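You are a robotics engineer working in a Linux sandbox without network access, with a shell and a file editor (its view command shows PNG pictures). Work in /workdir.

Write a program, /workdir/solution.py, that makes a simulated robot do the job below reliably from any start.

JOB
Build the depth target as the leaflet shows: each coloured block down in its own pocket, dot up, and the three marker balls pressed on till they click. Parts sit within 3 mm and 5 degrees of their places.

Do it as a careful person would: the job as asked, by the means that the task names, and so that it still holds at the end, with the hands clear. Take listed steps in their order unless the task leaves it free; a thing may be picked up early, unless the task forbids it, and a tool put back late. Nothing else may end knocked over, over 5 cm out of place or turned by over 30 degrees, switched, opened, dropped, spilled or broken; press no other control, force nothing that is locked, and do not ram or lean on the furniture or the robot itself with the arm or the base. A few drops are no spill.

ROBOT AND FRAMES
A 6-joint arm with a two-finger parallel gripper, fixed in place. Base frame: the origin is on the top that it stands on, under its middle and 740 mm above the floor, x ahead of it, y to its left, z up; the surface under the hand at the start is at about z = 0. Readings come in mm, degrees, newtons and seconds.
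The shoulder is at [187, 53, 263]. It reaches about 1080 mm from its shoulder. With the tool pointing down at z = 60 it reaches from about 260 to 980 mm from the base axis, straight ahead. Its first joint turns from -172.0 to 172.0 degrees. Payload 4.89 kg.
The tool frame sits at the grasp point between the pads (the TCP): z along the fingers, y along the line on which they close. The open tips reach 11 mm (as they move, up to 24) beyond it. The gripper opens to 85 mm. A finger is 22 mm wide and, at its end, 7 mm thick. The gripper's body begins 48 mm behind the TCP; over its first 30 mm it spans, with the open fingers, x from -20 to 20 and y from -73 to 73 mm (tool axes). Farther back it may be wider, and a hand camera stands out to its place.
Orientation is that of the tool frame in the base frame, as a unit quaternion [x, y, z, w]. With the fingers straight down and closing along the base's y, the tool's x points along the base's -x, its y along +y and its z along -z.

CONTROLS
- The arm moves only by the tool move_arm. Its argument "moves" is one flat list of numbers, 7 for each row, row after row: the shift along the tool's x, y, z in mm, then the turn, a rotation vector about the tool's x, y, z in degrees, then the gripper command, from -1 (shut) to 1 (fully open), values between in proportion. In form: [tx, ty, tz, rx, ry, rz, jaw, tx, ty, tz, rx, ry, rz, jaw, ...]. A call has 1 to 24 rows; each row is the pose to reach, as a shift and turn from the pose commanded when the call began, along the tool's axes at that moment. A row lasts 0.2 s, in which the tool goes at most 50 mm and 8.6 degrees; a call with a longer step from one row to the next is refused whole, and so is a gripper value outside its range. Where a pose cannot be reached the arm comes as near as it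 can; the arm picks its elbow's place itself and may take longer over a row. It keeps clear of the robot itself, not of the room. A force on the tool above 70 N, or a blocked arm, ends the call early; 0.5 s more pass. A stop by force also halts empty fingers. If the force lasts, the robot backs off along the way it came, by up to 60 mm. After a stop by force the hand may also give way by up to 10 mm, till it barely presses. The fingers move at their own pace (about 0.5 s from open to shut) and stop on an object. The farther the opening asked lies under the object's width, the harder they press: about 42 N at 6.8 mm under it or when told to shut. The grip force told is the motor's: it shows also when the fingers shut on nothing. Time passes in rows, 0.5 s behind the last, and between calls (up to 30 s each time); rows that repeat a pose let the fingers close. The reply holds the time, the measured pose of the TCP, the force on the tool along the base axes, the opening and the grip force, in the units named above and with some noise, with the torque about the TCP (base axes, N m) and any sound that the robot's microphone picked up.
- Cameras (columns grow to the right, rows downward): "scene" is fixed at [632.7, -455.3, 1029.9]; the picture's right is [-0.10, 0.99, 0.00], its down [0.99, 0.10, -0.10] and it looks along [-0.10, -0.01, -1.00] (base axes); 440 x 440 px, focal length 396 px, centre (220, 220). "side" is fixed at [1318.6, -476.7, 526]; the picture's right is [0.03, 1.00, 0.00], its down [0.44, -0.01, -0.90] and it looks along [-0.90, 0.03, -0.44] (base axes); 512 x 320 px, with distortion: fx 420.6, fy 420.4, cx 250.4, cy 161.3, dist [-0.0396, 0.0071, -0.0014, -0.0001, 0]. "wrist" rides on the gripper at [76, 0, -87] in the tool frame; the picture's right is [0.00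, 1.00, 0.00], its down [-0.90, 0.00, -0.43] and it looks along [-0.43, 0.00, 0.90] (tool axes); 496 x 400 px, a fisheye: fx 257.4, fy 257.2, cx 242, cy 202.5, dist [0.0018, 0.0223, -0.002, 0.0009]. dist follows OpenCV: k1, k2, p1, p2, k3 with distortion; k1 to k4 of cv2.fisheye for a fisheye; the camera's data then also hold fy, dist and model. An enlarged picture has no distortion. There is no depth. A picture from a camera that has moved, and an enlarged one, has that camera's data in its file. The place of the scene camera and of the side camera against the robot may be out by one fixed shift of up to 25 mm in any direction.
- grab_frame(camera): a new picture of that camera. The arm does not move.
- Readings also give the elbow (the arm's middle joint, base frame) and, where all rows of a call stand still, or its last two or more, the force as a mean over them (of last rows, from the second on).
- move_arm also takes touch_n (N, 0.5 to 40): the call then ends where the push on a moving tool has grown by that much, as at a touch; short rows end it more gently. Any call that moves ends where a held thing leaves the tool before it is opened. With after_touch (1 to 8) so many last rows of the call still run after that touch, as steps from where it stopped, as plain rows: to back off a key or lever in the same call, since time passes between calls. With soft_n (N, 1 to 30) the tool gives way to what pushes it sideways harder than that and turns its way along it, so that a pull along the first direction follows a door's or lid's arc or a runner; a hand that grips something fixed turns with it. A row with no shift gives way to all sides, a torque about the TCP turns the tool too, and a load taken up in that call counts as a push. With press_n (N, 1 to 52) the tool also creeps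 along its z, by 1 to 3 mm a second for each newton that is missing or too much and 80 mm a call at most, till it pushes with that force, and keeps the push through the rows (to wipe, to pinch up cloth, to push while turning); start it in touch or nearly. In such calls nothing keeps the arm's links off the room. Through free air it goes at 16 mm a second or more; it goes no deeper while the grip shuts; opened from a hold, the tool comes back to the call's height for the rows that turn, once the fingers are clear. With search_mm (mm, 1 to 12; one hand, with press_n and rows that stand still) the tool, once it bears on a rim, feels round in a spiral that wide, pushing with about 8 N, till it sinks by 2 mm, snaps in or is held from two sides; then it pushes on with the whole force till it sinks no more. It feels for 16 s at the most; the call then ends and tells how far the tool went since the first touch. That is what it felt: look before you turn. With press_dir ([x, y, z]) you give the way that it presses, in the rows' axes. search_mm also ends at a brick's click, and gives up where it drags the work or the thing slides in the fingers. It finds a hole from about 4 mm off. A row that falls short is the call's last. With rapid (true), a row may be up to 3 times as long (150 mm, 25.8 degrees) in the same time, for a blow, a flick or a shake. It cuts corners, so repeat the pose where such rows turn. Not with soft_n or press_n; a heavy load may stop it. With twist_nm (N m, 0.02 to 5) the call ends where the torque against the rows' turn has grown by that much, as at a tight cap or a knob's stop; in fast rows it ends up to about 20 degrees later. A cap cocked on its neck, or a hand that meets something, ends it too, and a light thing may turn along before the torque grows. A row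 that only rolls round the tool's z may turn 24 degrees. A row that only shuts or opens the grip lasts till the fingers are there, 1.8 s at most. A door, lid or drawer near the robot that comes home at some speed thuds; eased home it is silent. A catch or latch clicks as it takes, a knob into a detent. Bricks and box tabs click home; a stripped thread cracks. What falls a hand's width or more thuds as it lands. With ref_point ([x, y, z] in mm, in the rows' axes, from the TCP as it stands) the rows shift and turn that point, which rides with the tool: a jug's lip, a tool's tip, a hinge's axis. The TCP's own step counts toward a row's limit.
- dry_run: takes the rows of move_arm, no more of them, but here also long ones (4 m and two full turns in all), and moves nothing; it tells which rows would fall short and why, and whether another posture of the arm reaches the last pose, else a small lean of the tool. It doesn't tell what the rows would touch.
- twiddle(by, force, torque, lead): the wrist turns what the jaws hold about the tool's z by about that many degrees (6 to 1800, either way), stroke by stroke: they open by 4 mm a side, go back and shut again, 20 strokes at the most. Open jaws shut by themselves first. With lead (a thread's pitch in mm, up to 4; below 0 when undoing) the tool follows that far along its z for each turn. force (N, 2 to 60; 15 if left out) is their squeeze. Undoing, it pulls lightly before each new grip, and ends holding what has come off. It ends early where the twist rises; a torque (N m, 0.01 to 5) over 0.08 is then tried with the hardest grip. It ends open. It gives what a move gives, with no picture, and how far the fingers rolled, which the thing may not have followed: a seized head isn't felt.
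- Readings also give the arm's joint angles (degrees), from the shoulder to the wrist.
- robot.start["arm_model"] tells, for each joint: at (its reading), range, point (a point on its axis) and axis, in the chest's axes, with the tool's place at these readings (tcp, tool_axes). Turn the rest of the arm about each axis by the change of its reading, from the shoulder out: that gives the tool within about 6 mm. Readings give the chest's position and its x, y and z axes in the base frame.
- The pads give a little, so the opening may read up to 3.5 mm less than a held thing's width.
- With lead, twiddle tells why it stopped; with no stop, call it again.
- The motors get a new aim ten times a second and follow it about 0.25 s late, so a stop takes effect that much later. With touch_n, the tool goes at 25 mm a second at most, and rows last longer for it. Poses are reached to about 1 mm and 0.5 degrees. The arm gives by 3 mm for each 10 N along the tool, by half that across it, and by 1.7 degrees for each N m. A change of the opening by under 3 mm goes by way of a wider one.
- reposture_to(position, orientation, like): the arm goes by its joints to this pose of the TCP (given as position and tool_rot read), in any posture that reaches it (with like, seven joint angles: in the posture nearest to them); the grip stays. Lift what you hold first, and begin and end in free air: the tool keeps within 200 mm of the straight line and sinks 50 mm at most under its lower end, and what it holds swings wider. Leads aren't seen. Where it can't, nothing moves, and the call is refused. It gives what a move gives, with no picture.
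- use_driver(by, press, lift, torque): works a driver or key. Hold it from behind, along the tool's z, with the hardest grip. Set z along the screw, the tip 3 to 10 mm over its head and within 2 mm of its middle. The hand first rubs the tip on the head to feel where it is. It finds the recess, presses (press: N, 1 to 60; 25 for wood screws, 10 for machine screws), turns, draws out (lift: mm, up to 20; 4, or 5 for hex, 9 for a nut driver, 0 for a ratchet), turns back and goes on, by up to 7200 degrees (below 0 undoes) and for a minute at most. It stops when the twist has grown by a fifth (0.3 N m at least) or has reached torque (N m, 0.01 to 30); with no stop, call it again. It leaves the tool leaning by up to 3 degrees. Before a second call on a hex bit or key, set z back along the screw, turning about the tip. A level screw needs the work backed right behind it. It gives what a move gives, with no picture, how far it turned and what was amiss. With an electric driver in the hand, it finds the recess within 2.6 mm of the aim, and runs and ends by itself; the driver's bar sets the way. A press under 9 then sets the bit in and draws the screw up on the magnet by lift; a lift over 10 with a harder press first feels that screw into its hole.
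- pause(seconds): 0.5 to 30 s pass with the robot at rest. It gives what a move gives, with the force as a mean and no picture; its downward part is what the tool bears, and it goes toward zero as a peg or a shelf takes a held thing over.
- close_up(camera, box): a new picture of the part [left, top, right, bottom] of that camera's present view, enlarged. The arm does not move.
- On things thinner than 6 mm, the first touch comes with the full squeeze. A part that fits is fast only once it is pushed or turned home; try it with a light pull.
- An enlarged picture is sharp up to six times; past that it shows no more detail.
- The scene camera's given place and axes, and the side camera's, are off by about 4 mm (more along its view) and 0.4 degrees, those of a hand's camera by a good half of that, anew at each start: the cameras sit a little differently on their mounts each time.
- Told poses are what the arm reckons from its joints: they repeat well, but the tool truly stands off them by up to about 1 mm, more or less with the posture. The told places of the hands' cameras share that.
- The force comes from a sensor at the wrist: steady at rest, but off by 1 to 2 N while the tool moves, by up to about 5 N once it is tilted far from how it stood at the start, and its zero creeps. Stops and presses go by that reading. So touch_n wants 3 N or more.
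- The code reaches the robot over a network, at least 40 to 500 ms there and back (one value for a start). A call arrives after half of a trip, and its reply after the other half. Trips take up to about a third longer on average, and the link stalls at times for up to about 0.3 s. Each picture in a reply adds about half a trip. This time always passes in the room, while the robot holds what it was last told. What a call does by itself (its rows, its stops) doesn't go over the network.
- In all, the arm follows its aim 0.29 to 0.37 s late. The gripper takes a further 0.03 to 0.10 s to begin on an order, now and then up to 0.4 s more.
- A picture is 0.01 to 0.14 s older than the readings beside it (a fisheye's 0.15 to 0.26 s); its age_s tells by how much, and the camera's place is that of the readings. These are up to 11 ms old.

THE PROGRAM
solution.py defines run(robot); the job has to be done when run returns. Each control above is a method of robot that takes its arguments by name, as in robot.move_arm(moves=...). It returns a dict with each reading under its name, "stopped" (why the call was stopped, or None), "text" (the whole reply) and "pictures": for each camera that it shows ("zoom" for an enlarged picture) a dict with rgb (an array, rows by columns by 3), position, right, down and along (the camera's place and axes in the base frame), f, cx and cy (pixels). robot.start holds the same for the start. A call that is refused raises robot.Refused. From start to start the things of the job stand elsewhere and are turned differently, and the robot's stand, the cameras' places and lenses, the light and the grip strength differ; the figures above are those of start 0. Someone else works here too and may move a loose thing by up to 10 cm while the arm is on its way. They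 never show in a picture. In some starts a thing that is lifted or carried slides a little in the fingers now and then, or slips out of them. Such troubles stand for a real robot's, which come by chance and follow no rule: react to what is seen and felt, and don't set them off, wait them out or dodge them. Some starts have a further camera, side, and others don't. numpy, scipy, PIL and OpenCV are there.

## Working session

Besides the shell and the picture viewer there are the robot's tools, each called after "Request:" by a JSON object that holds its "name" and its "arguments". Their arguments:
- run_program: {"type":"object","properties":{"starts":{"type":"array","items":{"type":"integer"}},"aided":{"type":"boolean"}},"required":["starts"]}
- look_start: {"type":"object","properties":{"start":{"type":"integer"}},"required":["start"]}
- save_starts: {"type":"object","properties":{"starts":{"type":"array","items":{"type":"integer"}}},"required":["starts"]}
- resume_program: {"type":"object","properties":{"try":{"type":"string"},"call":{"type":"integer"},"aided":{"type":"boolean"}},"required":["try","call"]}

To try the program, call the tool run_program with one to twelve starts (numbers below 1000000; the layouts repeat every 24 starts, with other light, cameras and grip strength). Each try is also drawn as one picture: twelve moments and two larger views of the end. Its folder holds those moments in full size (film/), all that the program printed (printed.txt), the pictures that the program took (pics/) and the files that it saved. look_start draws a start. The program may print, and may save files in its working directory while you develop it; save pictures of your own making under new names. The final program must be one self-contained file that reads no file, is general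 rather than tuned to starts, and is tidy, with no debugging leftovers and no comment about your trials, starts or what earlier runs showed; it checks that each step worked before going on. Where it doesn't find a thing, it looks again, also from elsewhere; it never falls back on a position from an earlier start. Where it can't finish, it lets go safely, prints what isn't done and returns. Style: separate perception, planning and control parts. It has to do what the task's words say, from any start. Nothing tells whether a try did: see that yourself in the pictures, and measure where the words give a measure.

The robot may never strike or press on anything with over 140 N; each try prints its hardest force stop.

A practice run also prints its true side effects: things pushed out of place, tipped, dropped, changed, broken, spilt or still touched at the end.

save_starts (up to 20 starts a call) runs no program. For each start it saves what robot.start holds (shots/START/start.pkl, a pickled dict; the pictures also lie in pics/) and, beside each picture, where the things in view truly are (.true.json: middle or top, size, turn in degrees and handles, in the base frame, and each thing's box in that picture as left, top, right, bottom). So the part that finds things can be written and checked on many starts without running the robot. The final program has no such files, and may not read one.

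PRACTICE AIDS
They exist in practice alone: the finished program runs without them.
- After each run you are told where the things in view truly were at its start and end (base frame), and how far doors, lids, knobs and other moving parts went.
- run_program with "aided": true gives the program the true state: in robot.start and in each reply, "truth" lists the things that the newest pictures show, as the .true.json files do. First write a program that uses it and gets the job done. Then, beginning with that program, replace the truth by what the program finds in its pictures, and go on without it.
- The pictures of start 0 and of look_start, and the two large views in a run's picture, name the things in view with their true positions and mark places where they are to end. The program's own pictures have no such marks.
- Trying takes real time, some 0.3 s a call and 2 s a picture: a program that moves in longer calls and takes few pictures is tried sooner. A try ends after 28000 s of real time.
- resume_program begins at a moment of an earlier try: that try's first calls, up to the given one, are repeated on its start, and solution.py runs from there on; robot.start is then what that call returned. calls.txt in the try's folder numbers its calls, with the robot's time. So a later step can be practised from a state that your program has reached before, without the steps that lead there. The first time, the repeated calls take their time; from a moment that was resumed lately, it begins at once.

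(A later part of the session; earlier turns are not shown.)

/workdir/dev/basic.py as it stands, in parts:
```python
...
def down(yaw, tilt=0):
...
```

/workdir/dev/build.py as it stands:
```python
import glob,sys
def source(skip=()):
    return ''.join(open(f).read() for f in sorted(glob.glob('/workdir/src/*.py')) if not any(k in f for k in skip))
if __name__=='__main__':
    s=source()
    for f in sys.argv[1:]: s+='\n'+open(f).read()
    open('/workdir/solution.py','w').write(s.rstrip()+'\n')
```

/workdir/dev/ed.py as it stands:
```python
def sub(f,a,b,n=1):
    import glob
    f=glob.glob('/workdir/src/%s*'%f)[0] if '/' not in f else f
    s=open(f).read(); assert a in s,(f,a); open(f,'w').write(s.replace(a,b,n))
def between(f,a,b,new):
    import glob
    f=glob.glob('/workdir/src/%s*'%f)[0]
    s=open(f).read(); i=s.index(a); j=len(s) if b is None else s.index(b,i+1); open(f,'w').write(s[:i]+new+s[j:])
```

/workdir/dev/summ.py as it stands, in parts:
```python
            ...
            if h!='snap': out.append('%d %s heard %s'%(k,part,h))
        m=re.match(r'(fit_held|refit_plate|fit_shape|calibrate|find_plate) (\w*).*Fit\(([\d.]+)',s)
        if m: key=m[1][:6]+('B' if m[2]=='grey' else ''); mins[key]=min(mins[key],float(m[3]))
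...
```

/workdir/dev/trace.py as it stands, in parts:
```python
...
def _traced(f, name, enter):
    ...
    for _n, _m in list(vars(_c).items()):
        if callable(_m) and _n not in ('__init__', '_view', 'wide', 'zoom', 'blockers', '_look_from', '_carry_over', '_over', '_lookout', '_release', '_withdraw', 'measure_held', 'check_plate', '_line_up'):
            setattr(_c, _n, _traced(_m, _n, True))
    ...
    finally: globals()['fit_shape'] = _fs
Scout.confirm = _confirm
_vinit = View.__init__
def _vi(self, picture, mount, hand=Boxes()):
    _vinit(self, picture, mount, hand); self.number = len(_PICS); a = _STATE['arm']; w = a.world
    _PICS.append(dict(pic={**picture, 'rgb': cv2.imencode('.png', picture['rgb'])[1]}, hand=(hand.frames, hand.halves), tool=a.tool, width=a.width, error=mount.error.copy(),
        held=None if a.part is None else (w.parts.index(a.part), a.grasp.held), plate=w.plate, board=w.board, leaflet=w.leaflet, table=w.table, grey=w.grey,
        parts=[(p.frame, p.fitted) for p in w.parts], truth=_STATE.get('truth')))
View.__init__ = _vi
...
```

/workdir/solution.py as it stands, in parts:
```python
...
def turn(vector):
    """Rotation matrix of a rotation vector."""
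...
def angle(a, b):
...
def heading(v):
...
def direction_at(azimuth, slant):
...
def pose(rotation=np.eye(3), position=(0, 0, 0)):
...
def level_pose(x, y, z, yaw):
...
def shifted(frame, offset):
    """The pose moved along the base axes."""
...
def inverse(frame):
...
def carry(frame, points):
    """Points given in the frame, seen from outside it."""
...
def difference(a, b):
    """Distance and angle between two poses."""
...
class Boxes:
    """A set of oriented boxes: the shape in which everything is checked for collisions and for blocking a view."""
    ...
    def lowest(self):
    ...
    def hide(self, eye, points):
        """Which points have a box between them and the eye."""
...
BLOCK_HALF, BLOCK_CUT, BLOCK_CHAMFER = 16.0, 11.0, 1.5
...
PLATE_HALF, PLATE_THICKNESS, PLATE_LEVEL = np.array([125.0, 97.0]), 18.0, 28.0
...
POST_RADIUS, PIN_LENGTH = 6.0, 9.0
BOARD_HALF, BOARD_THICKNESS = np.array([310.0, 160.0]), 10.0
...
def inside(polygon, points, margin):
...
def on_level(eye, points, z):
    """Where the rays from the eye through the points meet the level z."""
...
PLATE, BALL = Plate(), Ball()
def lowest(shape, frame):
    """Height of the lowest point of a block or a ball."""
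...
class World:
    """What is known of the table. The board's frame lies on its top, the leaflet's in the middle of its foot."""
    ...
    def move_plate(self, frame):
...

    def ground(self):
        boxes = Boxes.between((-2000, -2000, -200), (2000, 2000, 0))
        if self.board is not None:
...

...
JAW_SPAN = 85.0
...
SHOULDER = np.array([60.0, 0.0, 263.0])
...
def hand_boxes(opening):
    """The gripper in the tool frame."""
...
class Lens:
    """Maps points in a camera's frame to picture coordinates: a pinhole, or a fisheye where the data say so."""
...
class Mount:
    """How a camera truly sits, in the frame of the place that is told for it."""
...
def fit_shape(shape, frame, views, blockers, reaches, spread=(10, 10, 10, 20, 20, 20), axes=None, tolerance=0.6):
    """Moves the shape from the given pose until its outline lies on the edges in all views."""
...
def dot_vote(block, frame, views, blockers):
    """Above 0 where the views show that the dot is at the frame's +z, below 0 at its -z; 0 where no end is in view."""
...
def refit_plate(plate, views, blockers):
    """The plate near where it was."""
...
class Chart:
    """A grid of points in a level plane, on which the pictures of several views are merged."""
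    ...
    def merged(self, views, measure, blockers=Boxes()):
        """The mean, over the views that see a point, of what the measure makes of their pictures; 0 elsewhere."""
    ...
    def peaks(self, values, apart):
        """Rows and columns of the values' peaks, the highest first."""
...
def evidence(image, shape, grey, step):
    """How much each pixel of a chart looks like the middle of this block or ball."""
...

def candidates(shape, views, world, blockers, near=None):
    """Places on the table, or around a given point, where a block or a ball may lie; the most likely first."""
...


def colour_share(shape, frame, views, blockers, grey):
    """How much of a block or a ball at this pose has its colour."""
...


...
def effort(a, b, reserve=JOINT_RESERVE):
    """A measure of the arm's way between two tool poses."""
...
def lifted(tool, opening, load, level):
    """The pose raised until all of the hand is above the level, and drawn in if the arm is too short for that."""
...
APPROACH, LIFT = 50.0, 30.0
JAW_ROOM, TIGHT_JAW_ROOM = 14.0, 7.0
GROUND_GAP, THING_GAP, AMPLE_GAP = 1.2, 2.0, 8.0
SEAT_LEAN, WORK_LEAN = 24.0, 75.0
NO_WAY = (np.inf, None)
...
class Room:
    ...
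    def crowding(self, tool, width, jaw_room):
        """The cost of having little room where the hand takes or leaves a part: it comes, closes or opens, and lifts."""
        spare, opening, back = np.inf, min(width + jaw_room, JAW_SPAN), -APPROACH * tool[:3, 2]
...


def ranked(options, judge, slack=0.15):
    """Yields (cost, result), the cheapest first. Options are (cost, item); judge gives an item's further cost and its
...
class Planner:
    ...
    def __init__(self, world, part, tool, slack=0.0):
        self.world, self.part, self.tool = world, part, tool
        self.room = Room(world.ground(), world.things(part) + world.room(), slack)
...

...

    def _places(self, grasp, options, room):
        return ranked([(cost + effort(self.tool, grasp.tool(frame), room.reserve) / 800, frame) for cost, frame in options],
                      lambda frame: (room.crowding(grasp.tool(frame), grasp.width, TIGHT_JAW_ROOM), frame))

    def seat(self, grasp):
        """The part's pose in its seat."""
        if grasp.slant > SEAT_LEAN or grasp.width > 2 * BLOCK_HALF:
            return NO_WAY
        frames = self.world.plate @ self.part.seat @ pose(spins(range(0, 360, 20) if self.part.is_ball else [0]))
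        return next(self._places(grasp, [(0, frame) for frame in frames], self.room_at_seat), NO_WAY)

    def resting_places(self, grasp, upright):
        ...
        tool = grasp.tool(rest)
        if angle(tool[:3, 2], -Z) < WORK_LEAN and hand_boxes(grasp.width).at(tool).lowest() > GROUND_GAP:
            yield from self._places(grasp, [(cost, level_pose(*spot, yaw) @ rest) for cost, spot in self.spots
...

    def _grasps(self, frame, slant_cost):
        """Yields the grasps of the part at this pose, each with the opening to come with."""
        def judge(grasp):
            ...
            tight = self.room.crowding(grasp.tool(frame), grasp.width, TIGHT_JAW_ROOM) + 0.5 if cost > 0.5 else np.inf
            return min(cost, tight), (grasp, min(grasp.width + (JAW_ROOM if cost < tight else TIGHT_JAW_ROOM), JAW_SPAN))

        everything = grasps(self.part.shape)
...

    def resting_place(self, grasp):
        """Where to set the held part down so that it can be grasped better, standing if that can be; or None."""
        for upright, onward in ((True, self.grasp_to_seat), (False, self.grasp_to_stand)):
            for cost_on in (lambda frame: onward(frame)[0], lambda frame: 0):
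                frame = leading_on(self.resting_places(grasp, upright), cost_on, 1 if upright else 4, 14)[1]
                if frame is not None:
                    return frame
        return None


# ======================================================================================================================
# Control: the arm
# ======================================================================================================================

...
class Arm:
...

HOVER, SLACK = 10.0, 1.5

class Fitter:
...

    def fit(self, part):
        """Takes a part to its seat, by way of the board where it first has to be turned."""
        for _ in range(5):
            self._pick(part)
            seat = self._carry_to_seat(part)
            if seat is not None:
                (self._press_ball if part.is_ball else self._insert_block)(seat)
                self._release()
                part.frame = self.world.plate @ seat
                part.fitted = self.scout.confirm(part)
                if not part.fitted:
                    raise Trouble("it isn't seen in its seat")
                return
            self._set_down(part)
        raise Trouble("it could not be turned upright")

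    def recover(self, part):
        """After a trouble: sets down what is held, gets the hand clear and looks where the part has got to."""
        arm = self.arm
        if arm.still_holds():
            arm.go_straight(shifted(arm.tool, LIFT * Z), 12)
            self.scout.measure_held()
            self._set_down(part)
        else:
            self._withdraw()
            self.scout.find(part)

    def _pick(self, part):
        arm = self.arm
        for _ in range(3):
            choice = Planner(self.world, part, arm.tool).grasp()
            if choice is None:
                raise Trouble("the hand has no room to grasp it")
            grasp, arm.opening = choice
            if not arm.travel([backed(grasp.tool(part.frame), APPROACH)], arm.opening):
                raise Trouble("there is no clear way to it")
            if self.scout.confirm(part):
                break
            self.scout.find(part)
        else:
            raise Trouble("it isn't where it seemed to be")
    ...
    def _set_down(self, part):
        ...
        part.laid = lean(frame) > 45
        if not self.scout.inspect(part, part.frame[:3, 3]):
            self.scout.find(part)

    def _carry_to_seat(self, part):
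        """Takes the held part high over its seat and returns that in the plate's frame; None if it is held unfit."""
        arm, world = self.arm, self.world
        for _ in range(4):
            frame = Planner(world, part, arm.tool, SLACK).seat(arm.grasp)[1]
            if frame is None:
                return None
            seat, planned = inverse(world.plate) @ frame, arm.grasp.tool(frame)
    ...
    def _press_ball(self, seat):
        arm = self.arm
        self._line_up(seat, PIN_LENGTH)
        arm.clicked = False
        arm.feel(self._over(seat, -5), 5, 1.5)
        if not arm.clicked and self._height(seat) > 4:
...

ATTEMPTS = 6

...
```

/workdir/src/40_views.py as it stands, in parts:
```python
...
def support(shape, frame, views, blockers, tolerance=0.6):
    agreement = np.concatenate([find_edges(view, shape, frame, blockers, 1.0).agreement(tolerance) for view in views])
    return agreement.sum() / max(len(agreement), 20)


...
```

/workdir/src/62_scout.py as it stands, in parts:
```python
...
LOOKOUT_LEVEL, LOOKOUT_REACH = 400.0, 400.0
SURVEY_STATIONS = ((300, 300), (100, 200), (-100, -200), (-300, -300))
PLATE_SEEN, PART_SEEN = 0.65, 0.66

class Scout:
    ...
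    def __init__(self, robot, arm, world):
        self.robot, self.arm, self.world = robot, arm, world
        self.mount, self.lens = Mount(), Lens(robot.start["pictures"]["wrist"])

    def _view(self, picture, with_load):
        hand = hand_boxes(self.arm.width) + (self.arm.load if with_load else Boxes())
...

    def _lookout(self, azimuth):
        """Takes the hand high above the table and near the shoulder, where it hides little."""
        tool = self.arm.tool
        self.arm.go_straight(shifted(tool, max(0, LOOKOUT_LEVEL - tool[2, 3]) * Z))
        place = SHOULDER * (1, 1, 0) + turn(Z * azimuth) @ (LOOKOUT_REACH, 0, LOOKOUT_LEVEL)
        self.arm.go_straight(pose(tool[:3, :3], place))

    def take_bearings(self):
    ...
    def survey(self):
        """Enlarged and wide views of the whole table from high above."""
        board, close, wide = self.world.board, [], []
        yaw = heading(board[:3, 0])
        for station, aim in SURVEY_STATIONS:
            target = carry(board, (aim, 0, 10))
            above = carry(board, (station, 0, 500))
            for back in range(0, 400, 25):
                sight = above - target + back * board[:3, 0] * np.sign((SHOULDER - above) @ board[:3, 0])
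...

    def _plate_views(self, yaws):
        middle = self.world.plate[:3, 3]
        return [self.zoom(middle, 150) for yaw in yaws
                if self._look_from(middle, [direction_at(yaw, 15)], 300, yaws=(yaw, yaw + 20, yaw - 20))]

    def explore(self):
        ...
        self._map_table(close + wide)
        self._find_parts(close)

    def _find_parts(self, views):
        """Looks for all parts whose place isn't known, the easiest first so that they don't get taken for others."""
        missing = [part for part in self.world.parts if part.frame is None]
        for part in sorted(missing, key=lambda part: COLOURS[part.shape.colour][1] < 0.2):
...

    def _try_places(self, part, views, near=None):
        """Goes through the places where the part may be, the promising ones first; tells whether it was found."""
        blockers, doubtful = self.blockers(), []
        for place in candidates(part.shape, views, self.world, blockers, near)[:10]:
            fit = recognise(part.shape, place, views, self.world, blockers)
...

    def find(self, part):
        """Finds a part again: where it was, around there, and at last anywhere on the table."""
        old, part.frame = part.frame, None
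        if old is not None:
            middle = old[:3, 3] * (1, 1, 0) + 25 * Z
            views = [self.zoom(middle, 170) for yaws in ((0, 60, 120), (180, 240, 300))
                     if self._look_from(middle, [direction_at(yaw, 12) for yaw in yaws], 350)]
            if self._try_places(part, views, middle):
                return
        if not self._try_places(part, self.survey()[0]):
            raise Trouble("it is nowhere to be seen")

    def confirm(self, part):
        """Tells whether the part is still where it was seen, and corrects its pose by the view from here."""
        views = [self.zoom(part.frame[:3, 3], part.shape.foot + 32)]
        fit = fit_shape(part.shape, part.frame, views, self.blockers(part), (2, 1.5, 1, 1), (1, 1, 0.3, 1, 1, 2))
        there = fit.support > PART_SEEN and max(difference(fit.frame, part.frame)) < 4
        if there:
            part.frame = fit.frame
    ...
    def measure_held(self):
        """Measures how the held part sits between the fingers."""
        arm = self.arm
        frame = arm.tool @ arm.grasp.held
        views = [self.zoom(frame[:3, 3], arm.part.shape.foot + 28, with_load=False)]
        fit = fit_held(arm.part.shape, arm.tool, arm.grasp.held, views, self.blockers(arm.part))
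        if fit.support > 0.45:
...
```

View /workdir/m.png

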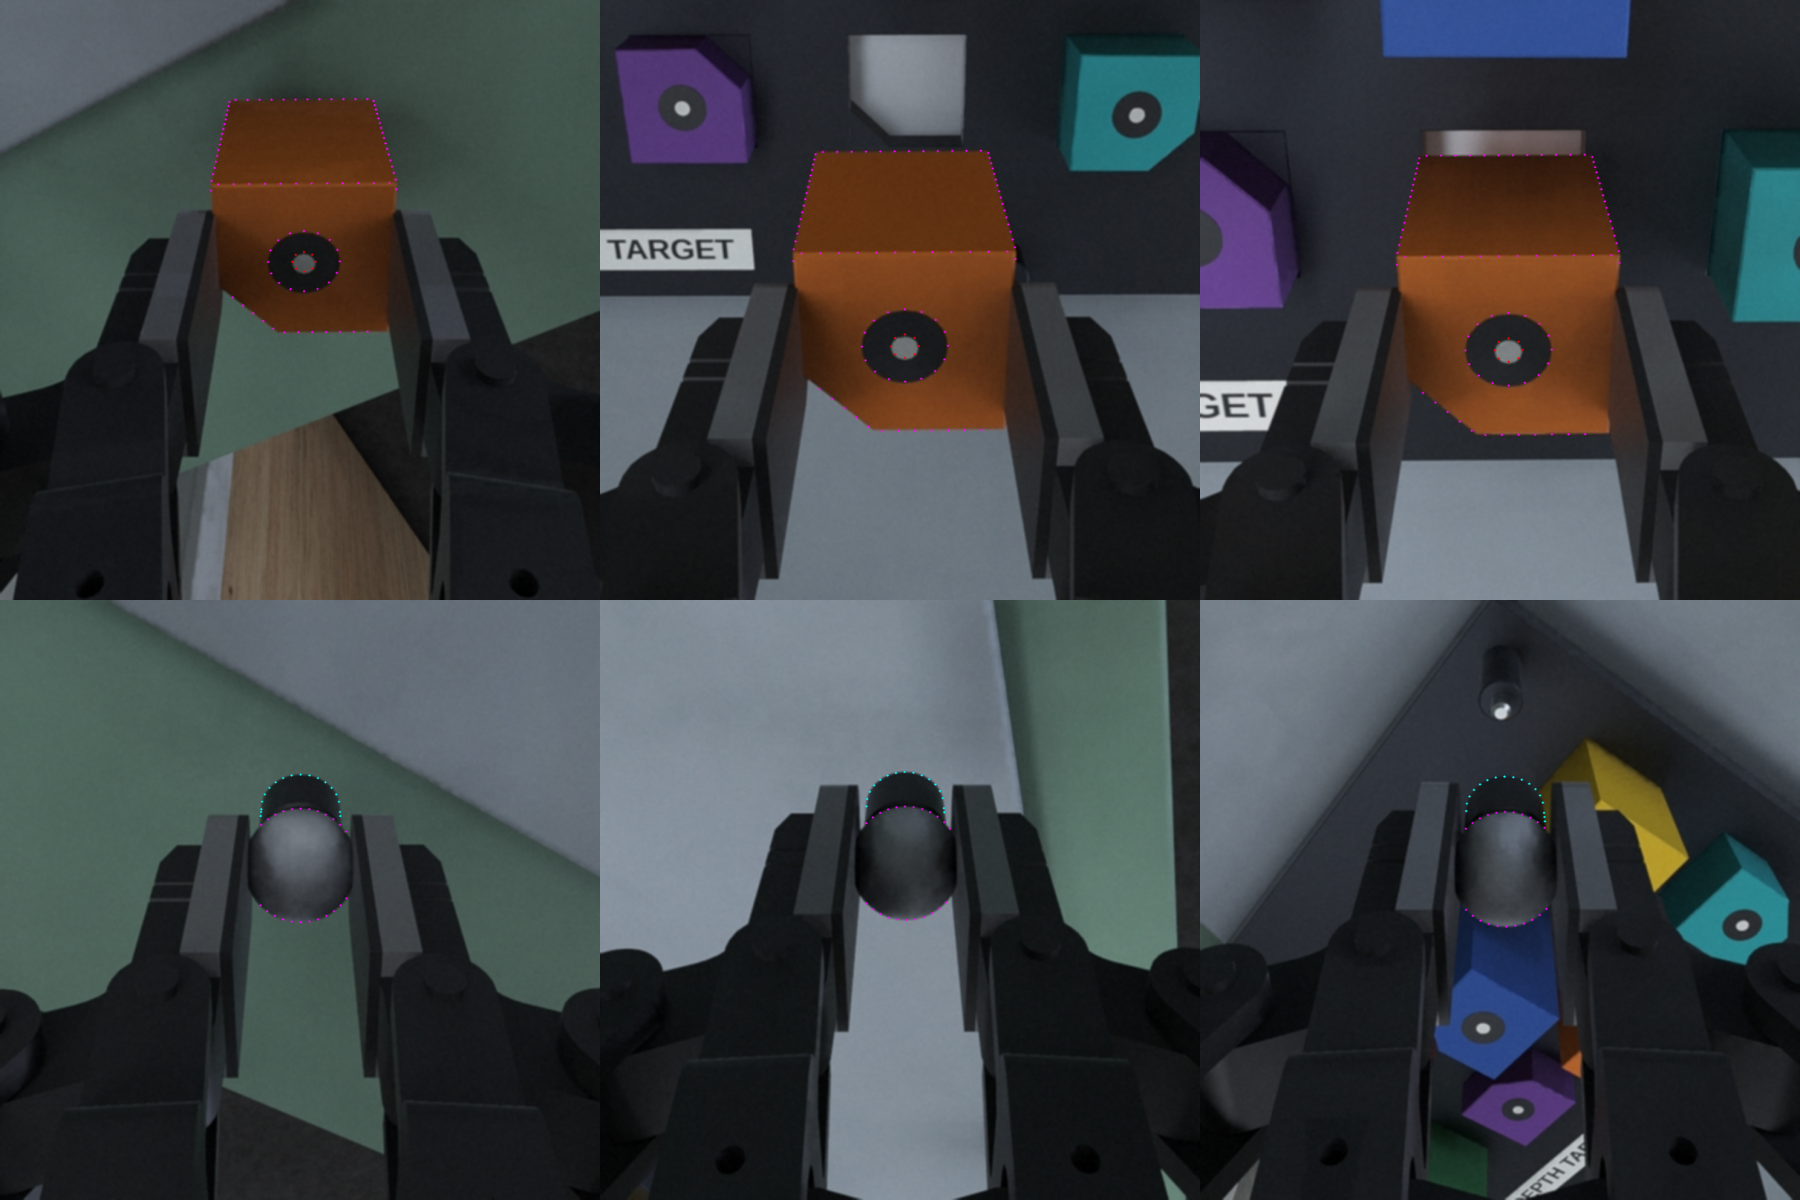

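```bash
cd /workdir && cp -r src src_011 && cat > /tmp/e1.py <<'EOF'
exec(open('dev/ed.py').read())
# ---- kit
sub('20_', '''    def ground(self):
''', '''    def is_seated(self, part):
        """Whether the part was last seen in its seat; a ball may be turned about its post."""
        seat = self.plate @ part.seat
        distance, turned = difference(part.frame, seat)
        return distance < 4 and (angle(part.frame[:3, 2], seat[:3, 2]) < 12 if part.is_ball else turned < 5)

    def ground(self):
''')
# ---- grasps
between('54_', '    def _places(self', '    def seat(self', '''    def _places(self, grasp, options, room):
        costed = [(cost + effort(self.tool, grasp.tool(frame), room.reserve) / 800, frame) for cost, frame in options]
        return ranked(costed, lambda frame: (room.crowding(grasp.tool(frame), grasp.width, TIGHT_JAW_ROOM), frame))

    def _on_board(self, grasp, rest):
        """Yields poses on free spots of the board that are this one over a level surface, turned about the vertical."""
        options = [(cost, level_pose(*spot, yaw) @ rest) for cost, spot in self.spots for yaw in range(0, 360, 30)]
        return self._places(grasp, options, self.room)

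''')
between('54_', '        if angle(tool[:3, 2], -Z) < WORK_LEAN and', '    def _grasps(self', '''        if angle(tool[:3, 2], -Z) < WORK_LEAN and hand_boxes(grasp.width).at(tool).lowest() > GROUND_GAP - self.slack:
            yield from self._on_board(grasp, rest)

''')
sub('54_', 'self.world, self.part, self.tool = world, part, tool', 'self.world, self.part, self.tool, self.slack = world, part, tool, slack')
sub('54_', '''            return min(cost, tight), (grasp, min(grasp.width + (JAW_ROOM if cost < tight else TIGHT_JAW_ROOM), JAW_SPAN))
''', '''            opening = grasp.width + (JAW_ROOM if cost < tight else TIGHT_JAW_ROOM)
            return min(cost, tight), (grasp, min(opening, JAW_SPAN))
''')
sub('54_', '"""The cost of having little room where the hand takes or leaves a part: it comes, closes or opens, and lifts."""', '"""The cost of little room where the hand takes or leaves a part: it comes, closes or opens, and lifts."""')
between('54_', '    def resting_place(self', None, '''    def resting_place(self, grasp):
        """Where to set the held part down so that it can be grasped better, standing if that can be; or None."""
        for upright, onward in ((True, self.grasp_to_seat), (False, self.grasp_to_stand)):
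            for cost_on in (lambda frame: onward(frame)[0], lambda frame: 0):
                frame = leading_on(self.resting_places(grasp, upright), cost_on, 1 if upright else 4, 14)[1]
                if frame is not None:
                    return frame
        as_held = pose((self.tool @ grasp.held)[:3, :3])
        fingertips = hand_boxes(grasp.width).at(grasp.tool(as_held)).lowest()
        height = max(-lowest(self.part.shape, as_held), GROUND_GAP - fingertips)
        return next(self._on_board(grasp, shifted(as_held, height * Z)), NO_WAY)[1]

''')
# ---- survey
between('46_', 'def candidates(', 'def colour_share', '''def search_charts(shape, world, near):
    """The charts on which to seek a part, each with how far under it the part's middle then lies."""
    frame, half = (world.board, BOARD_HALF + (330, 190)) if near is None else (pose(position=near), (150, 150))
    table = shifted(frame, (BOARD_THICKNESS - frame[2, 3]) * Z)
    # Of the white block only the top stands out, so it is sought where that lies when it stands and when it is down.
    levels = ((2 * shape.foot - 5, shape.foot), (24, BLOCK_HALF)) if shape.colour == "white" else ((12, 0),)
    piled = [height for height in (35, 60) if any(part.fitted for part in world.parts)]
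    areas = [(table, half, False)] + [(shifted(world.plate, z * Z), PLATE_HALF + 10, True) for z in (0, *piled)]
    return [(Chart(shifted(frame, height * Z), half, 1.25 if shape is BALL else 2.0), depth, over_plate)
            for (frame, half, over_plate), (height, depth) in itertools.product(areas, levels)]


def candidates(shape, views, world, blockers, near=None):
    """Places on the table, or around a given point, where a block or a ball may lie; the most likely first."""
    found, room, things, panel = [], world.room(), world.things(), world.panel()
    for chart, depth, over_plate in search_charts(shape, world, near):
        values = chart.merged(views, lambda image: evidence(image, shape, world.grey, chart.step), blockers)
        for at in chart.peaks(values, 12 if shape is BALL else 25):
            point = chart.points[at] - depth * Z
            on_plate = np.all(abs(carry(inverse(world.plate), point)[:2]) < PLATE_HALF)
            if (on_plate == over_plate and inside(world.table, point[None], -30)[0]
                    and room.distance(point * (1, 1, 0)) > 8 and things.distance(point) > 6):
                at_leaflet = any(panel.hide(view.eye, on_level(view.eye, chart.points[at][None], 0))[0]
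                                 for view in views)
                off_table = not inside(world.table, point[None], 0)[0]
                doubts = on_plate * (2 if near is None else 1) + at_leaflet + off_table
                found.append((values[at] * 0.45 ** doubts, point))
    return [point for _, point in sorted(found, key=lambda item: -item[0])]


''')
# ---- scout
sub('62_', '''        self.mount, self.lens = Mount(), Lens(robot.start["pictures"]["wrist"])
''', '''        self.mount, self.lens = Mount(), Lens(robot.start["pictures"]["wrist"])
        self.survey_lines = itertools.cycle(SURVEY_LINES)
''')
sub('62_', '''SURVEY_STATIONS = ((300, 300), (100, 200), (-100, -200), (-300, -300))
''', '''SURVEY_STATIONS, SURVEY_LINES = ((300, 300), (100, 200), (-100, -200), (-300, -300)), (0, 110, -110)
''')
sub('62_', '''        """Enlarged and wide views of the whole table from high above."""
        board, close, wide = self.world.board, [], []
        yaw = heading(board[:3, 0])
''', '''        """Enlarged and wide views of the whole table from high above, each time from other places."""
        board, close, wide = self.world.board, [], []
        yaw, line = heading(board[:3, 0]), next(self.survey_lines)
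''')
sub('62_', '''            target = carry(board, (aim, 0, 10))
            above = carry(board, (station, 0, 500))
''', '''            target = carry(board, (aim, line / 2, 10))
            above = carry(board, (station, line, 500))
''')
sub('62_', '''        self._find_parts(close)

''', '''        self._find_parts(close)
        if any(part.frame is None for part in world.parts):
            self._find_parts(self.survey()[0])

''')
sub('62_', '''    def _plate_views(self, yaws):
        middle = self.world.plate[:3, 3]
        return [self.zoom(middle, 150) for yaw in yaws
''', '''    def _plate_views(self, yaws, radius=150):
        middle = self.world.plate[:3, 3]
        return [self.zoom(middle, radius) for yaw in yaws
''')
between('62_', '    def find(self', '    def confirm(self', '''    def find(self, part):
        """Finds a part again: around where it was, at its seat if that is near, and at last anywhere on the table."""
        old, part.frame = part.frame, None
        if old is not None:
            middle, seat = old[:3, 3] * (1, 1, 0) + 25 * Z, (self.world.plate @ part.seat)[:3, 3]
            views = [self.zoom(middle, 170) for yaws in ((0, 60, 120), (180, 240, 300))
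                     if self._look_from(middle, [direction_at(yaw, 12) for yaw in yaws], 350)]
            if self._try_places(part, views, middle, [seat] if np.linalg.norm((seat - middle)[:2]) < 40 else []):
                return
        if not self._try_places(part, self.survey()[0]):
            raise Trouble("it is nowhere to be seen")

    def locate(self, part):
        """Measures a part where it should be, or else finds it again."""
        if not self.inspect(part, part.frame[:3, 3]):
            self.find(part)

''')
sub('62_', 'def _try_places(self, part, views, near=None):', 'def _try_places(self, part, views, near=None, first=()):')
sub('62_', 'for place in candidates(part.shape, views, self.world, blockers, near)[:10]:', 'for place in [*first, *candidates(part.shape, views, self.world, blockers, near)[:10]]:')
open('src/62_scout.py','a').write('''
    def review(self):
        """Looks at the finished work from several sides, and notes which parts are no longer in their seats."""
        world = self.world
        views = self._plate_views((0, 120, 240), 175)
        plate = refit_plate(world.plate, views, self.blockers())
        if plate.support > PLATE_SEEN:
            world.move_plate(plate.frame)
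        else:
            self.find_plate_again()
        for part in world.parts:
            blockers = self.blockers(part)
            fit = fit_shape(part.shape, part.frame, views, blockers, (3, 2, 1.5, 1), (3, 3, 3, 2, 2, 2))
            part.frame = fit.frame
            dot_up = part.is_ball or dot_vote(part.shape, fit.frame, views, blockers) > 0
            if not (fit.support > PART_SEEN and dot_up and world.is_seated(part)):
                part.fitted = False
                self.locate(part)
                part.fitted = world.is_seated(part)
''')
sub('62_', '''    def _lookout(self, azimuth):
        """Takes the hand high above the table and near the shoulder, where it hides little."""
        tool = self.arm.tool
        self.arm.go_straight(shifted(tool, max(0, LOOKOUT_LEVEL - tool[2, 3]) * Z))
        place = SHOULDER * (1, 1, 0) + turn(Z * azimuth) @ (LOOKOUT_REACH, 0, LOOKOUT_LEVEL)
        self.arm.go_straight(pose(tool[:3, :3], place))
''', '''    def _lookout(self, azimuth):
        """Takes the hand high above the table and near the shoulder, where it hides little."""
        tool = self.arm.tool
        self.arm.go_straight(shifted(tool, max(0, LOOKOUT_LEVEL - tool[2, 3]) * Z))
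        place = SHOULDER * (1, 1, 0) + turn(Z * azimuth) @ (LOOKOUT_REACH, 0, LOOKOUT_LEVEL)
        self.arm.go_straight(pose(tool[:3, :3], place))
''')
# ---- fitter
between('64_', '    def fit(self', '    def _pick(self', '''    def fit(self, part):
        """Takes a part to its seat, by way of the board where it first has to be turned."""
        for _ in range(5):
            self._pick(part)
            seat = self._carry_to_seat(part)
            if seat is not None:
                (self._press_ball if part.is_ball else self._insert_block)(seat)
                self._release()
                part.frame = self.world.plate @ seat
                if not self.scout.confirm(part):
                    self.scout.locate(part)
                if not self._is_home(part):
                    raise Trouble("it isn't seen in its seat")
                return
            self._set_down(part)
        raise Trouble("it could not be turned upright")

    def recover(self, part):
        """After a trouble: sets down what is held, gets the hand clear and looks where the part has got to."""
        arm = self.arm
        if arm.still_holds():
            arm.go_straight(shifted(arm.tool, LIFT * Z), 12)
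            self.scout.measure_held()
            self._set_down(arm.part)
        else:
            self._withdraw()
            self.scout.find(part)
            self._is_home(part)

    def clear_hand(self):
        """Sets down what is still held, on the spot if there is no better place, and lifts the hand off the work."""
        arm = self.arm
        if arm.still_holds():
            with contextlib.suppress(Trouble):
                self.recover(arm.part)
        if arm.part is not None:
            arm.feel(shifted(arm.tool, -arm.tool[2, 3] * Z), 3, 4)
            self._release()
        self._withdraw()
        arm.go_straight(lifted(arm.tool, arm.width, Boxes(), PARKING_LEVEL))

    def _is_home(self, part):
        """Notes and tells whether the part is fitted: seen in its seat, and a ball also heard to click."""
        part.fitted = self.world.is_seated(part) and (self.arm.clicked or not part.is_ball)
        return part.fitted

''')
sub('64_', 'HOVER, SLACK = 10.0, 1.5', 'HOVER, SLACK, PARKING_LEVEL = 10.0, 1.5, 180.0')
sub('64_', '''        arm = self.arm
        for _ in range(3):
            choice = Planner(self.world, part, arm.tool).grasp()
''', '''        arm, world = self.arm, self.world
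        arm.clicked = False
        for _ in range(3):
            choice = Planner(world, part, arm.tool).grasp() or Planner(world, part, arm.tool, SLACK).grasp()
''')
sub('64_', '''        if not self.scout.inspect(part, part.frame[:3, 3]):
            self.scout.find(part)
''', '''        self.scout.locate(part)
''')
sub('64_', '''        self._line_up(seat, PIN_LENGTH)
        arm.clicked = False
''', '''        self._line_up(seat, PIN_LENGTH)
''')
between('70_', 'ATTEMPTS = 6', None, '''ATTEMPTS, REVIEWS = 8, 3


def fit_with_care(part, fitter):
    """Fits one part, sorting out each trouble before the next attempt."""
    for attempt in range(ATTEMPTS):
        try:
            if attempt or part.frame is None:
                fitter.recover(part)
            if not part.fitted:
                fitter.fit(part)
            return
        except Trouble as trouble:
            print(f"The {part.name}: {trouble}.")
    raise Trouble(f"the {part.name} could not be fitted")


def build_target(world, scout, fitter):
    scout.take_bearings()
    scout.explore()
    for _ in range(REVIEWS):
        for part in world.parts:
            if not part.fitted:
                fit_with_care(part, fitter)
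        with contextlib.suppress(Trouble):
            scout.review()
        if all(part.fitted for part in world.parts):
            return


def run(robot):
    world = World()
    arm = Arm(robot, world)
    scout = Scout(robot, arm, world)
    fitter = Fitter(arm, scout, world)
    for step in (functools.partial(build_target, world, scout, fitter), fitter.clear_hand):
        try:
            step()
        except (Trouble, robot.Refused) as trouble:
            print(f"Stopping: {trouble}.")
    left = [part.name for part in world.parts if not part.fitted]
    print("Not done: " + ", ".join(left) if left else "All parts are fitted.")
''')
EOF
python /tmp/e1.py && python dev/build.py dev/trace.py && python -c "import ast;ast.parse(open('solution.py').read())" && awk 'length>120{print FILENAME": "FNR}' src/*.py; python -m pyflakes --version 2>&1 | head -1
```

```text
python3.13: No module named pyflakes
```

```bash
cd /workdir && cat > /tmp/e2.py <<'EOF'
exec(open('dev/ed.py').read())
sub('40_','''    agreement = np.concatenate([find_edges(view, shape, frame, blockers, 1.0).agreement(tolerance) for view in views])
    return agreement.sum() / max(len(agreement), 20)
''','''    agreements = [find_edges(view, shape, frame, blockers, 1.0).agreement(tolerance) for view in views]
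    return sum(agreement.sum() for agreement in agreements) / max(sum(map(len, agreements)), 20)
''')
sub('dev/trace.py','''Scout.confirm = _confirm
''','''Scout.confirm = _confirm
def _review(self, _c=Scout.review):
    globals()['fit_shape'] = _traced(_fs, 'review_fit', False)
    try: return _c(self)
    finally: globals()['fit_shape'] = _fs
Scout.review = _review
''')
sub('dev/trace.py',"'_line_up'","'_line_up', '_is_home'")
sub('dev/summ.py',"(fit_held|refit_plate|fit_shape|calibrate|find_plate)","(fit_held|refit_plate|fit_shape|calibrate|review_fit)")
sub('dev/summ.py',"if 'press_n' in s: out.append('%d %s search %s'%(k,part,re.findall(r'touch.: (\\[.*?\\])',s)))","if 'press_n' in s: mins['searches']=mins.get('searches',0)+1\n        if s.startswith('DROP') or (s.startswith('locate') and part=='review'): out.append('%d %s'%(k,s[:60]))\n        if l.startswith('review'): part='review'")
EOF
python /tmp/e2.py && python dev/build.py dev/trace.py && python dev/summ.py 011_start2
```

```text
011_start2 insp 15 calibr 0.99 fit_sh 0.78 fit_he 0.74 refit_ 0.92 fit_shB 0.89 fit_heB 0.82 h -0.2..0.8 snaps 3
```

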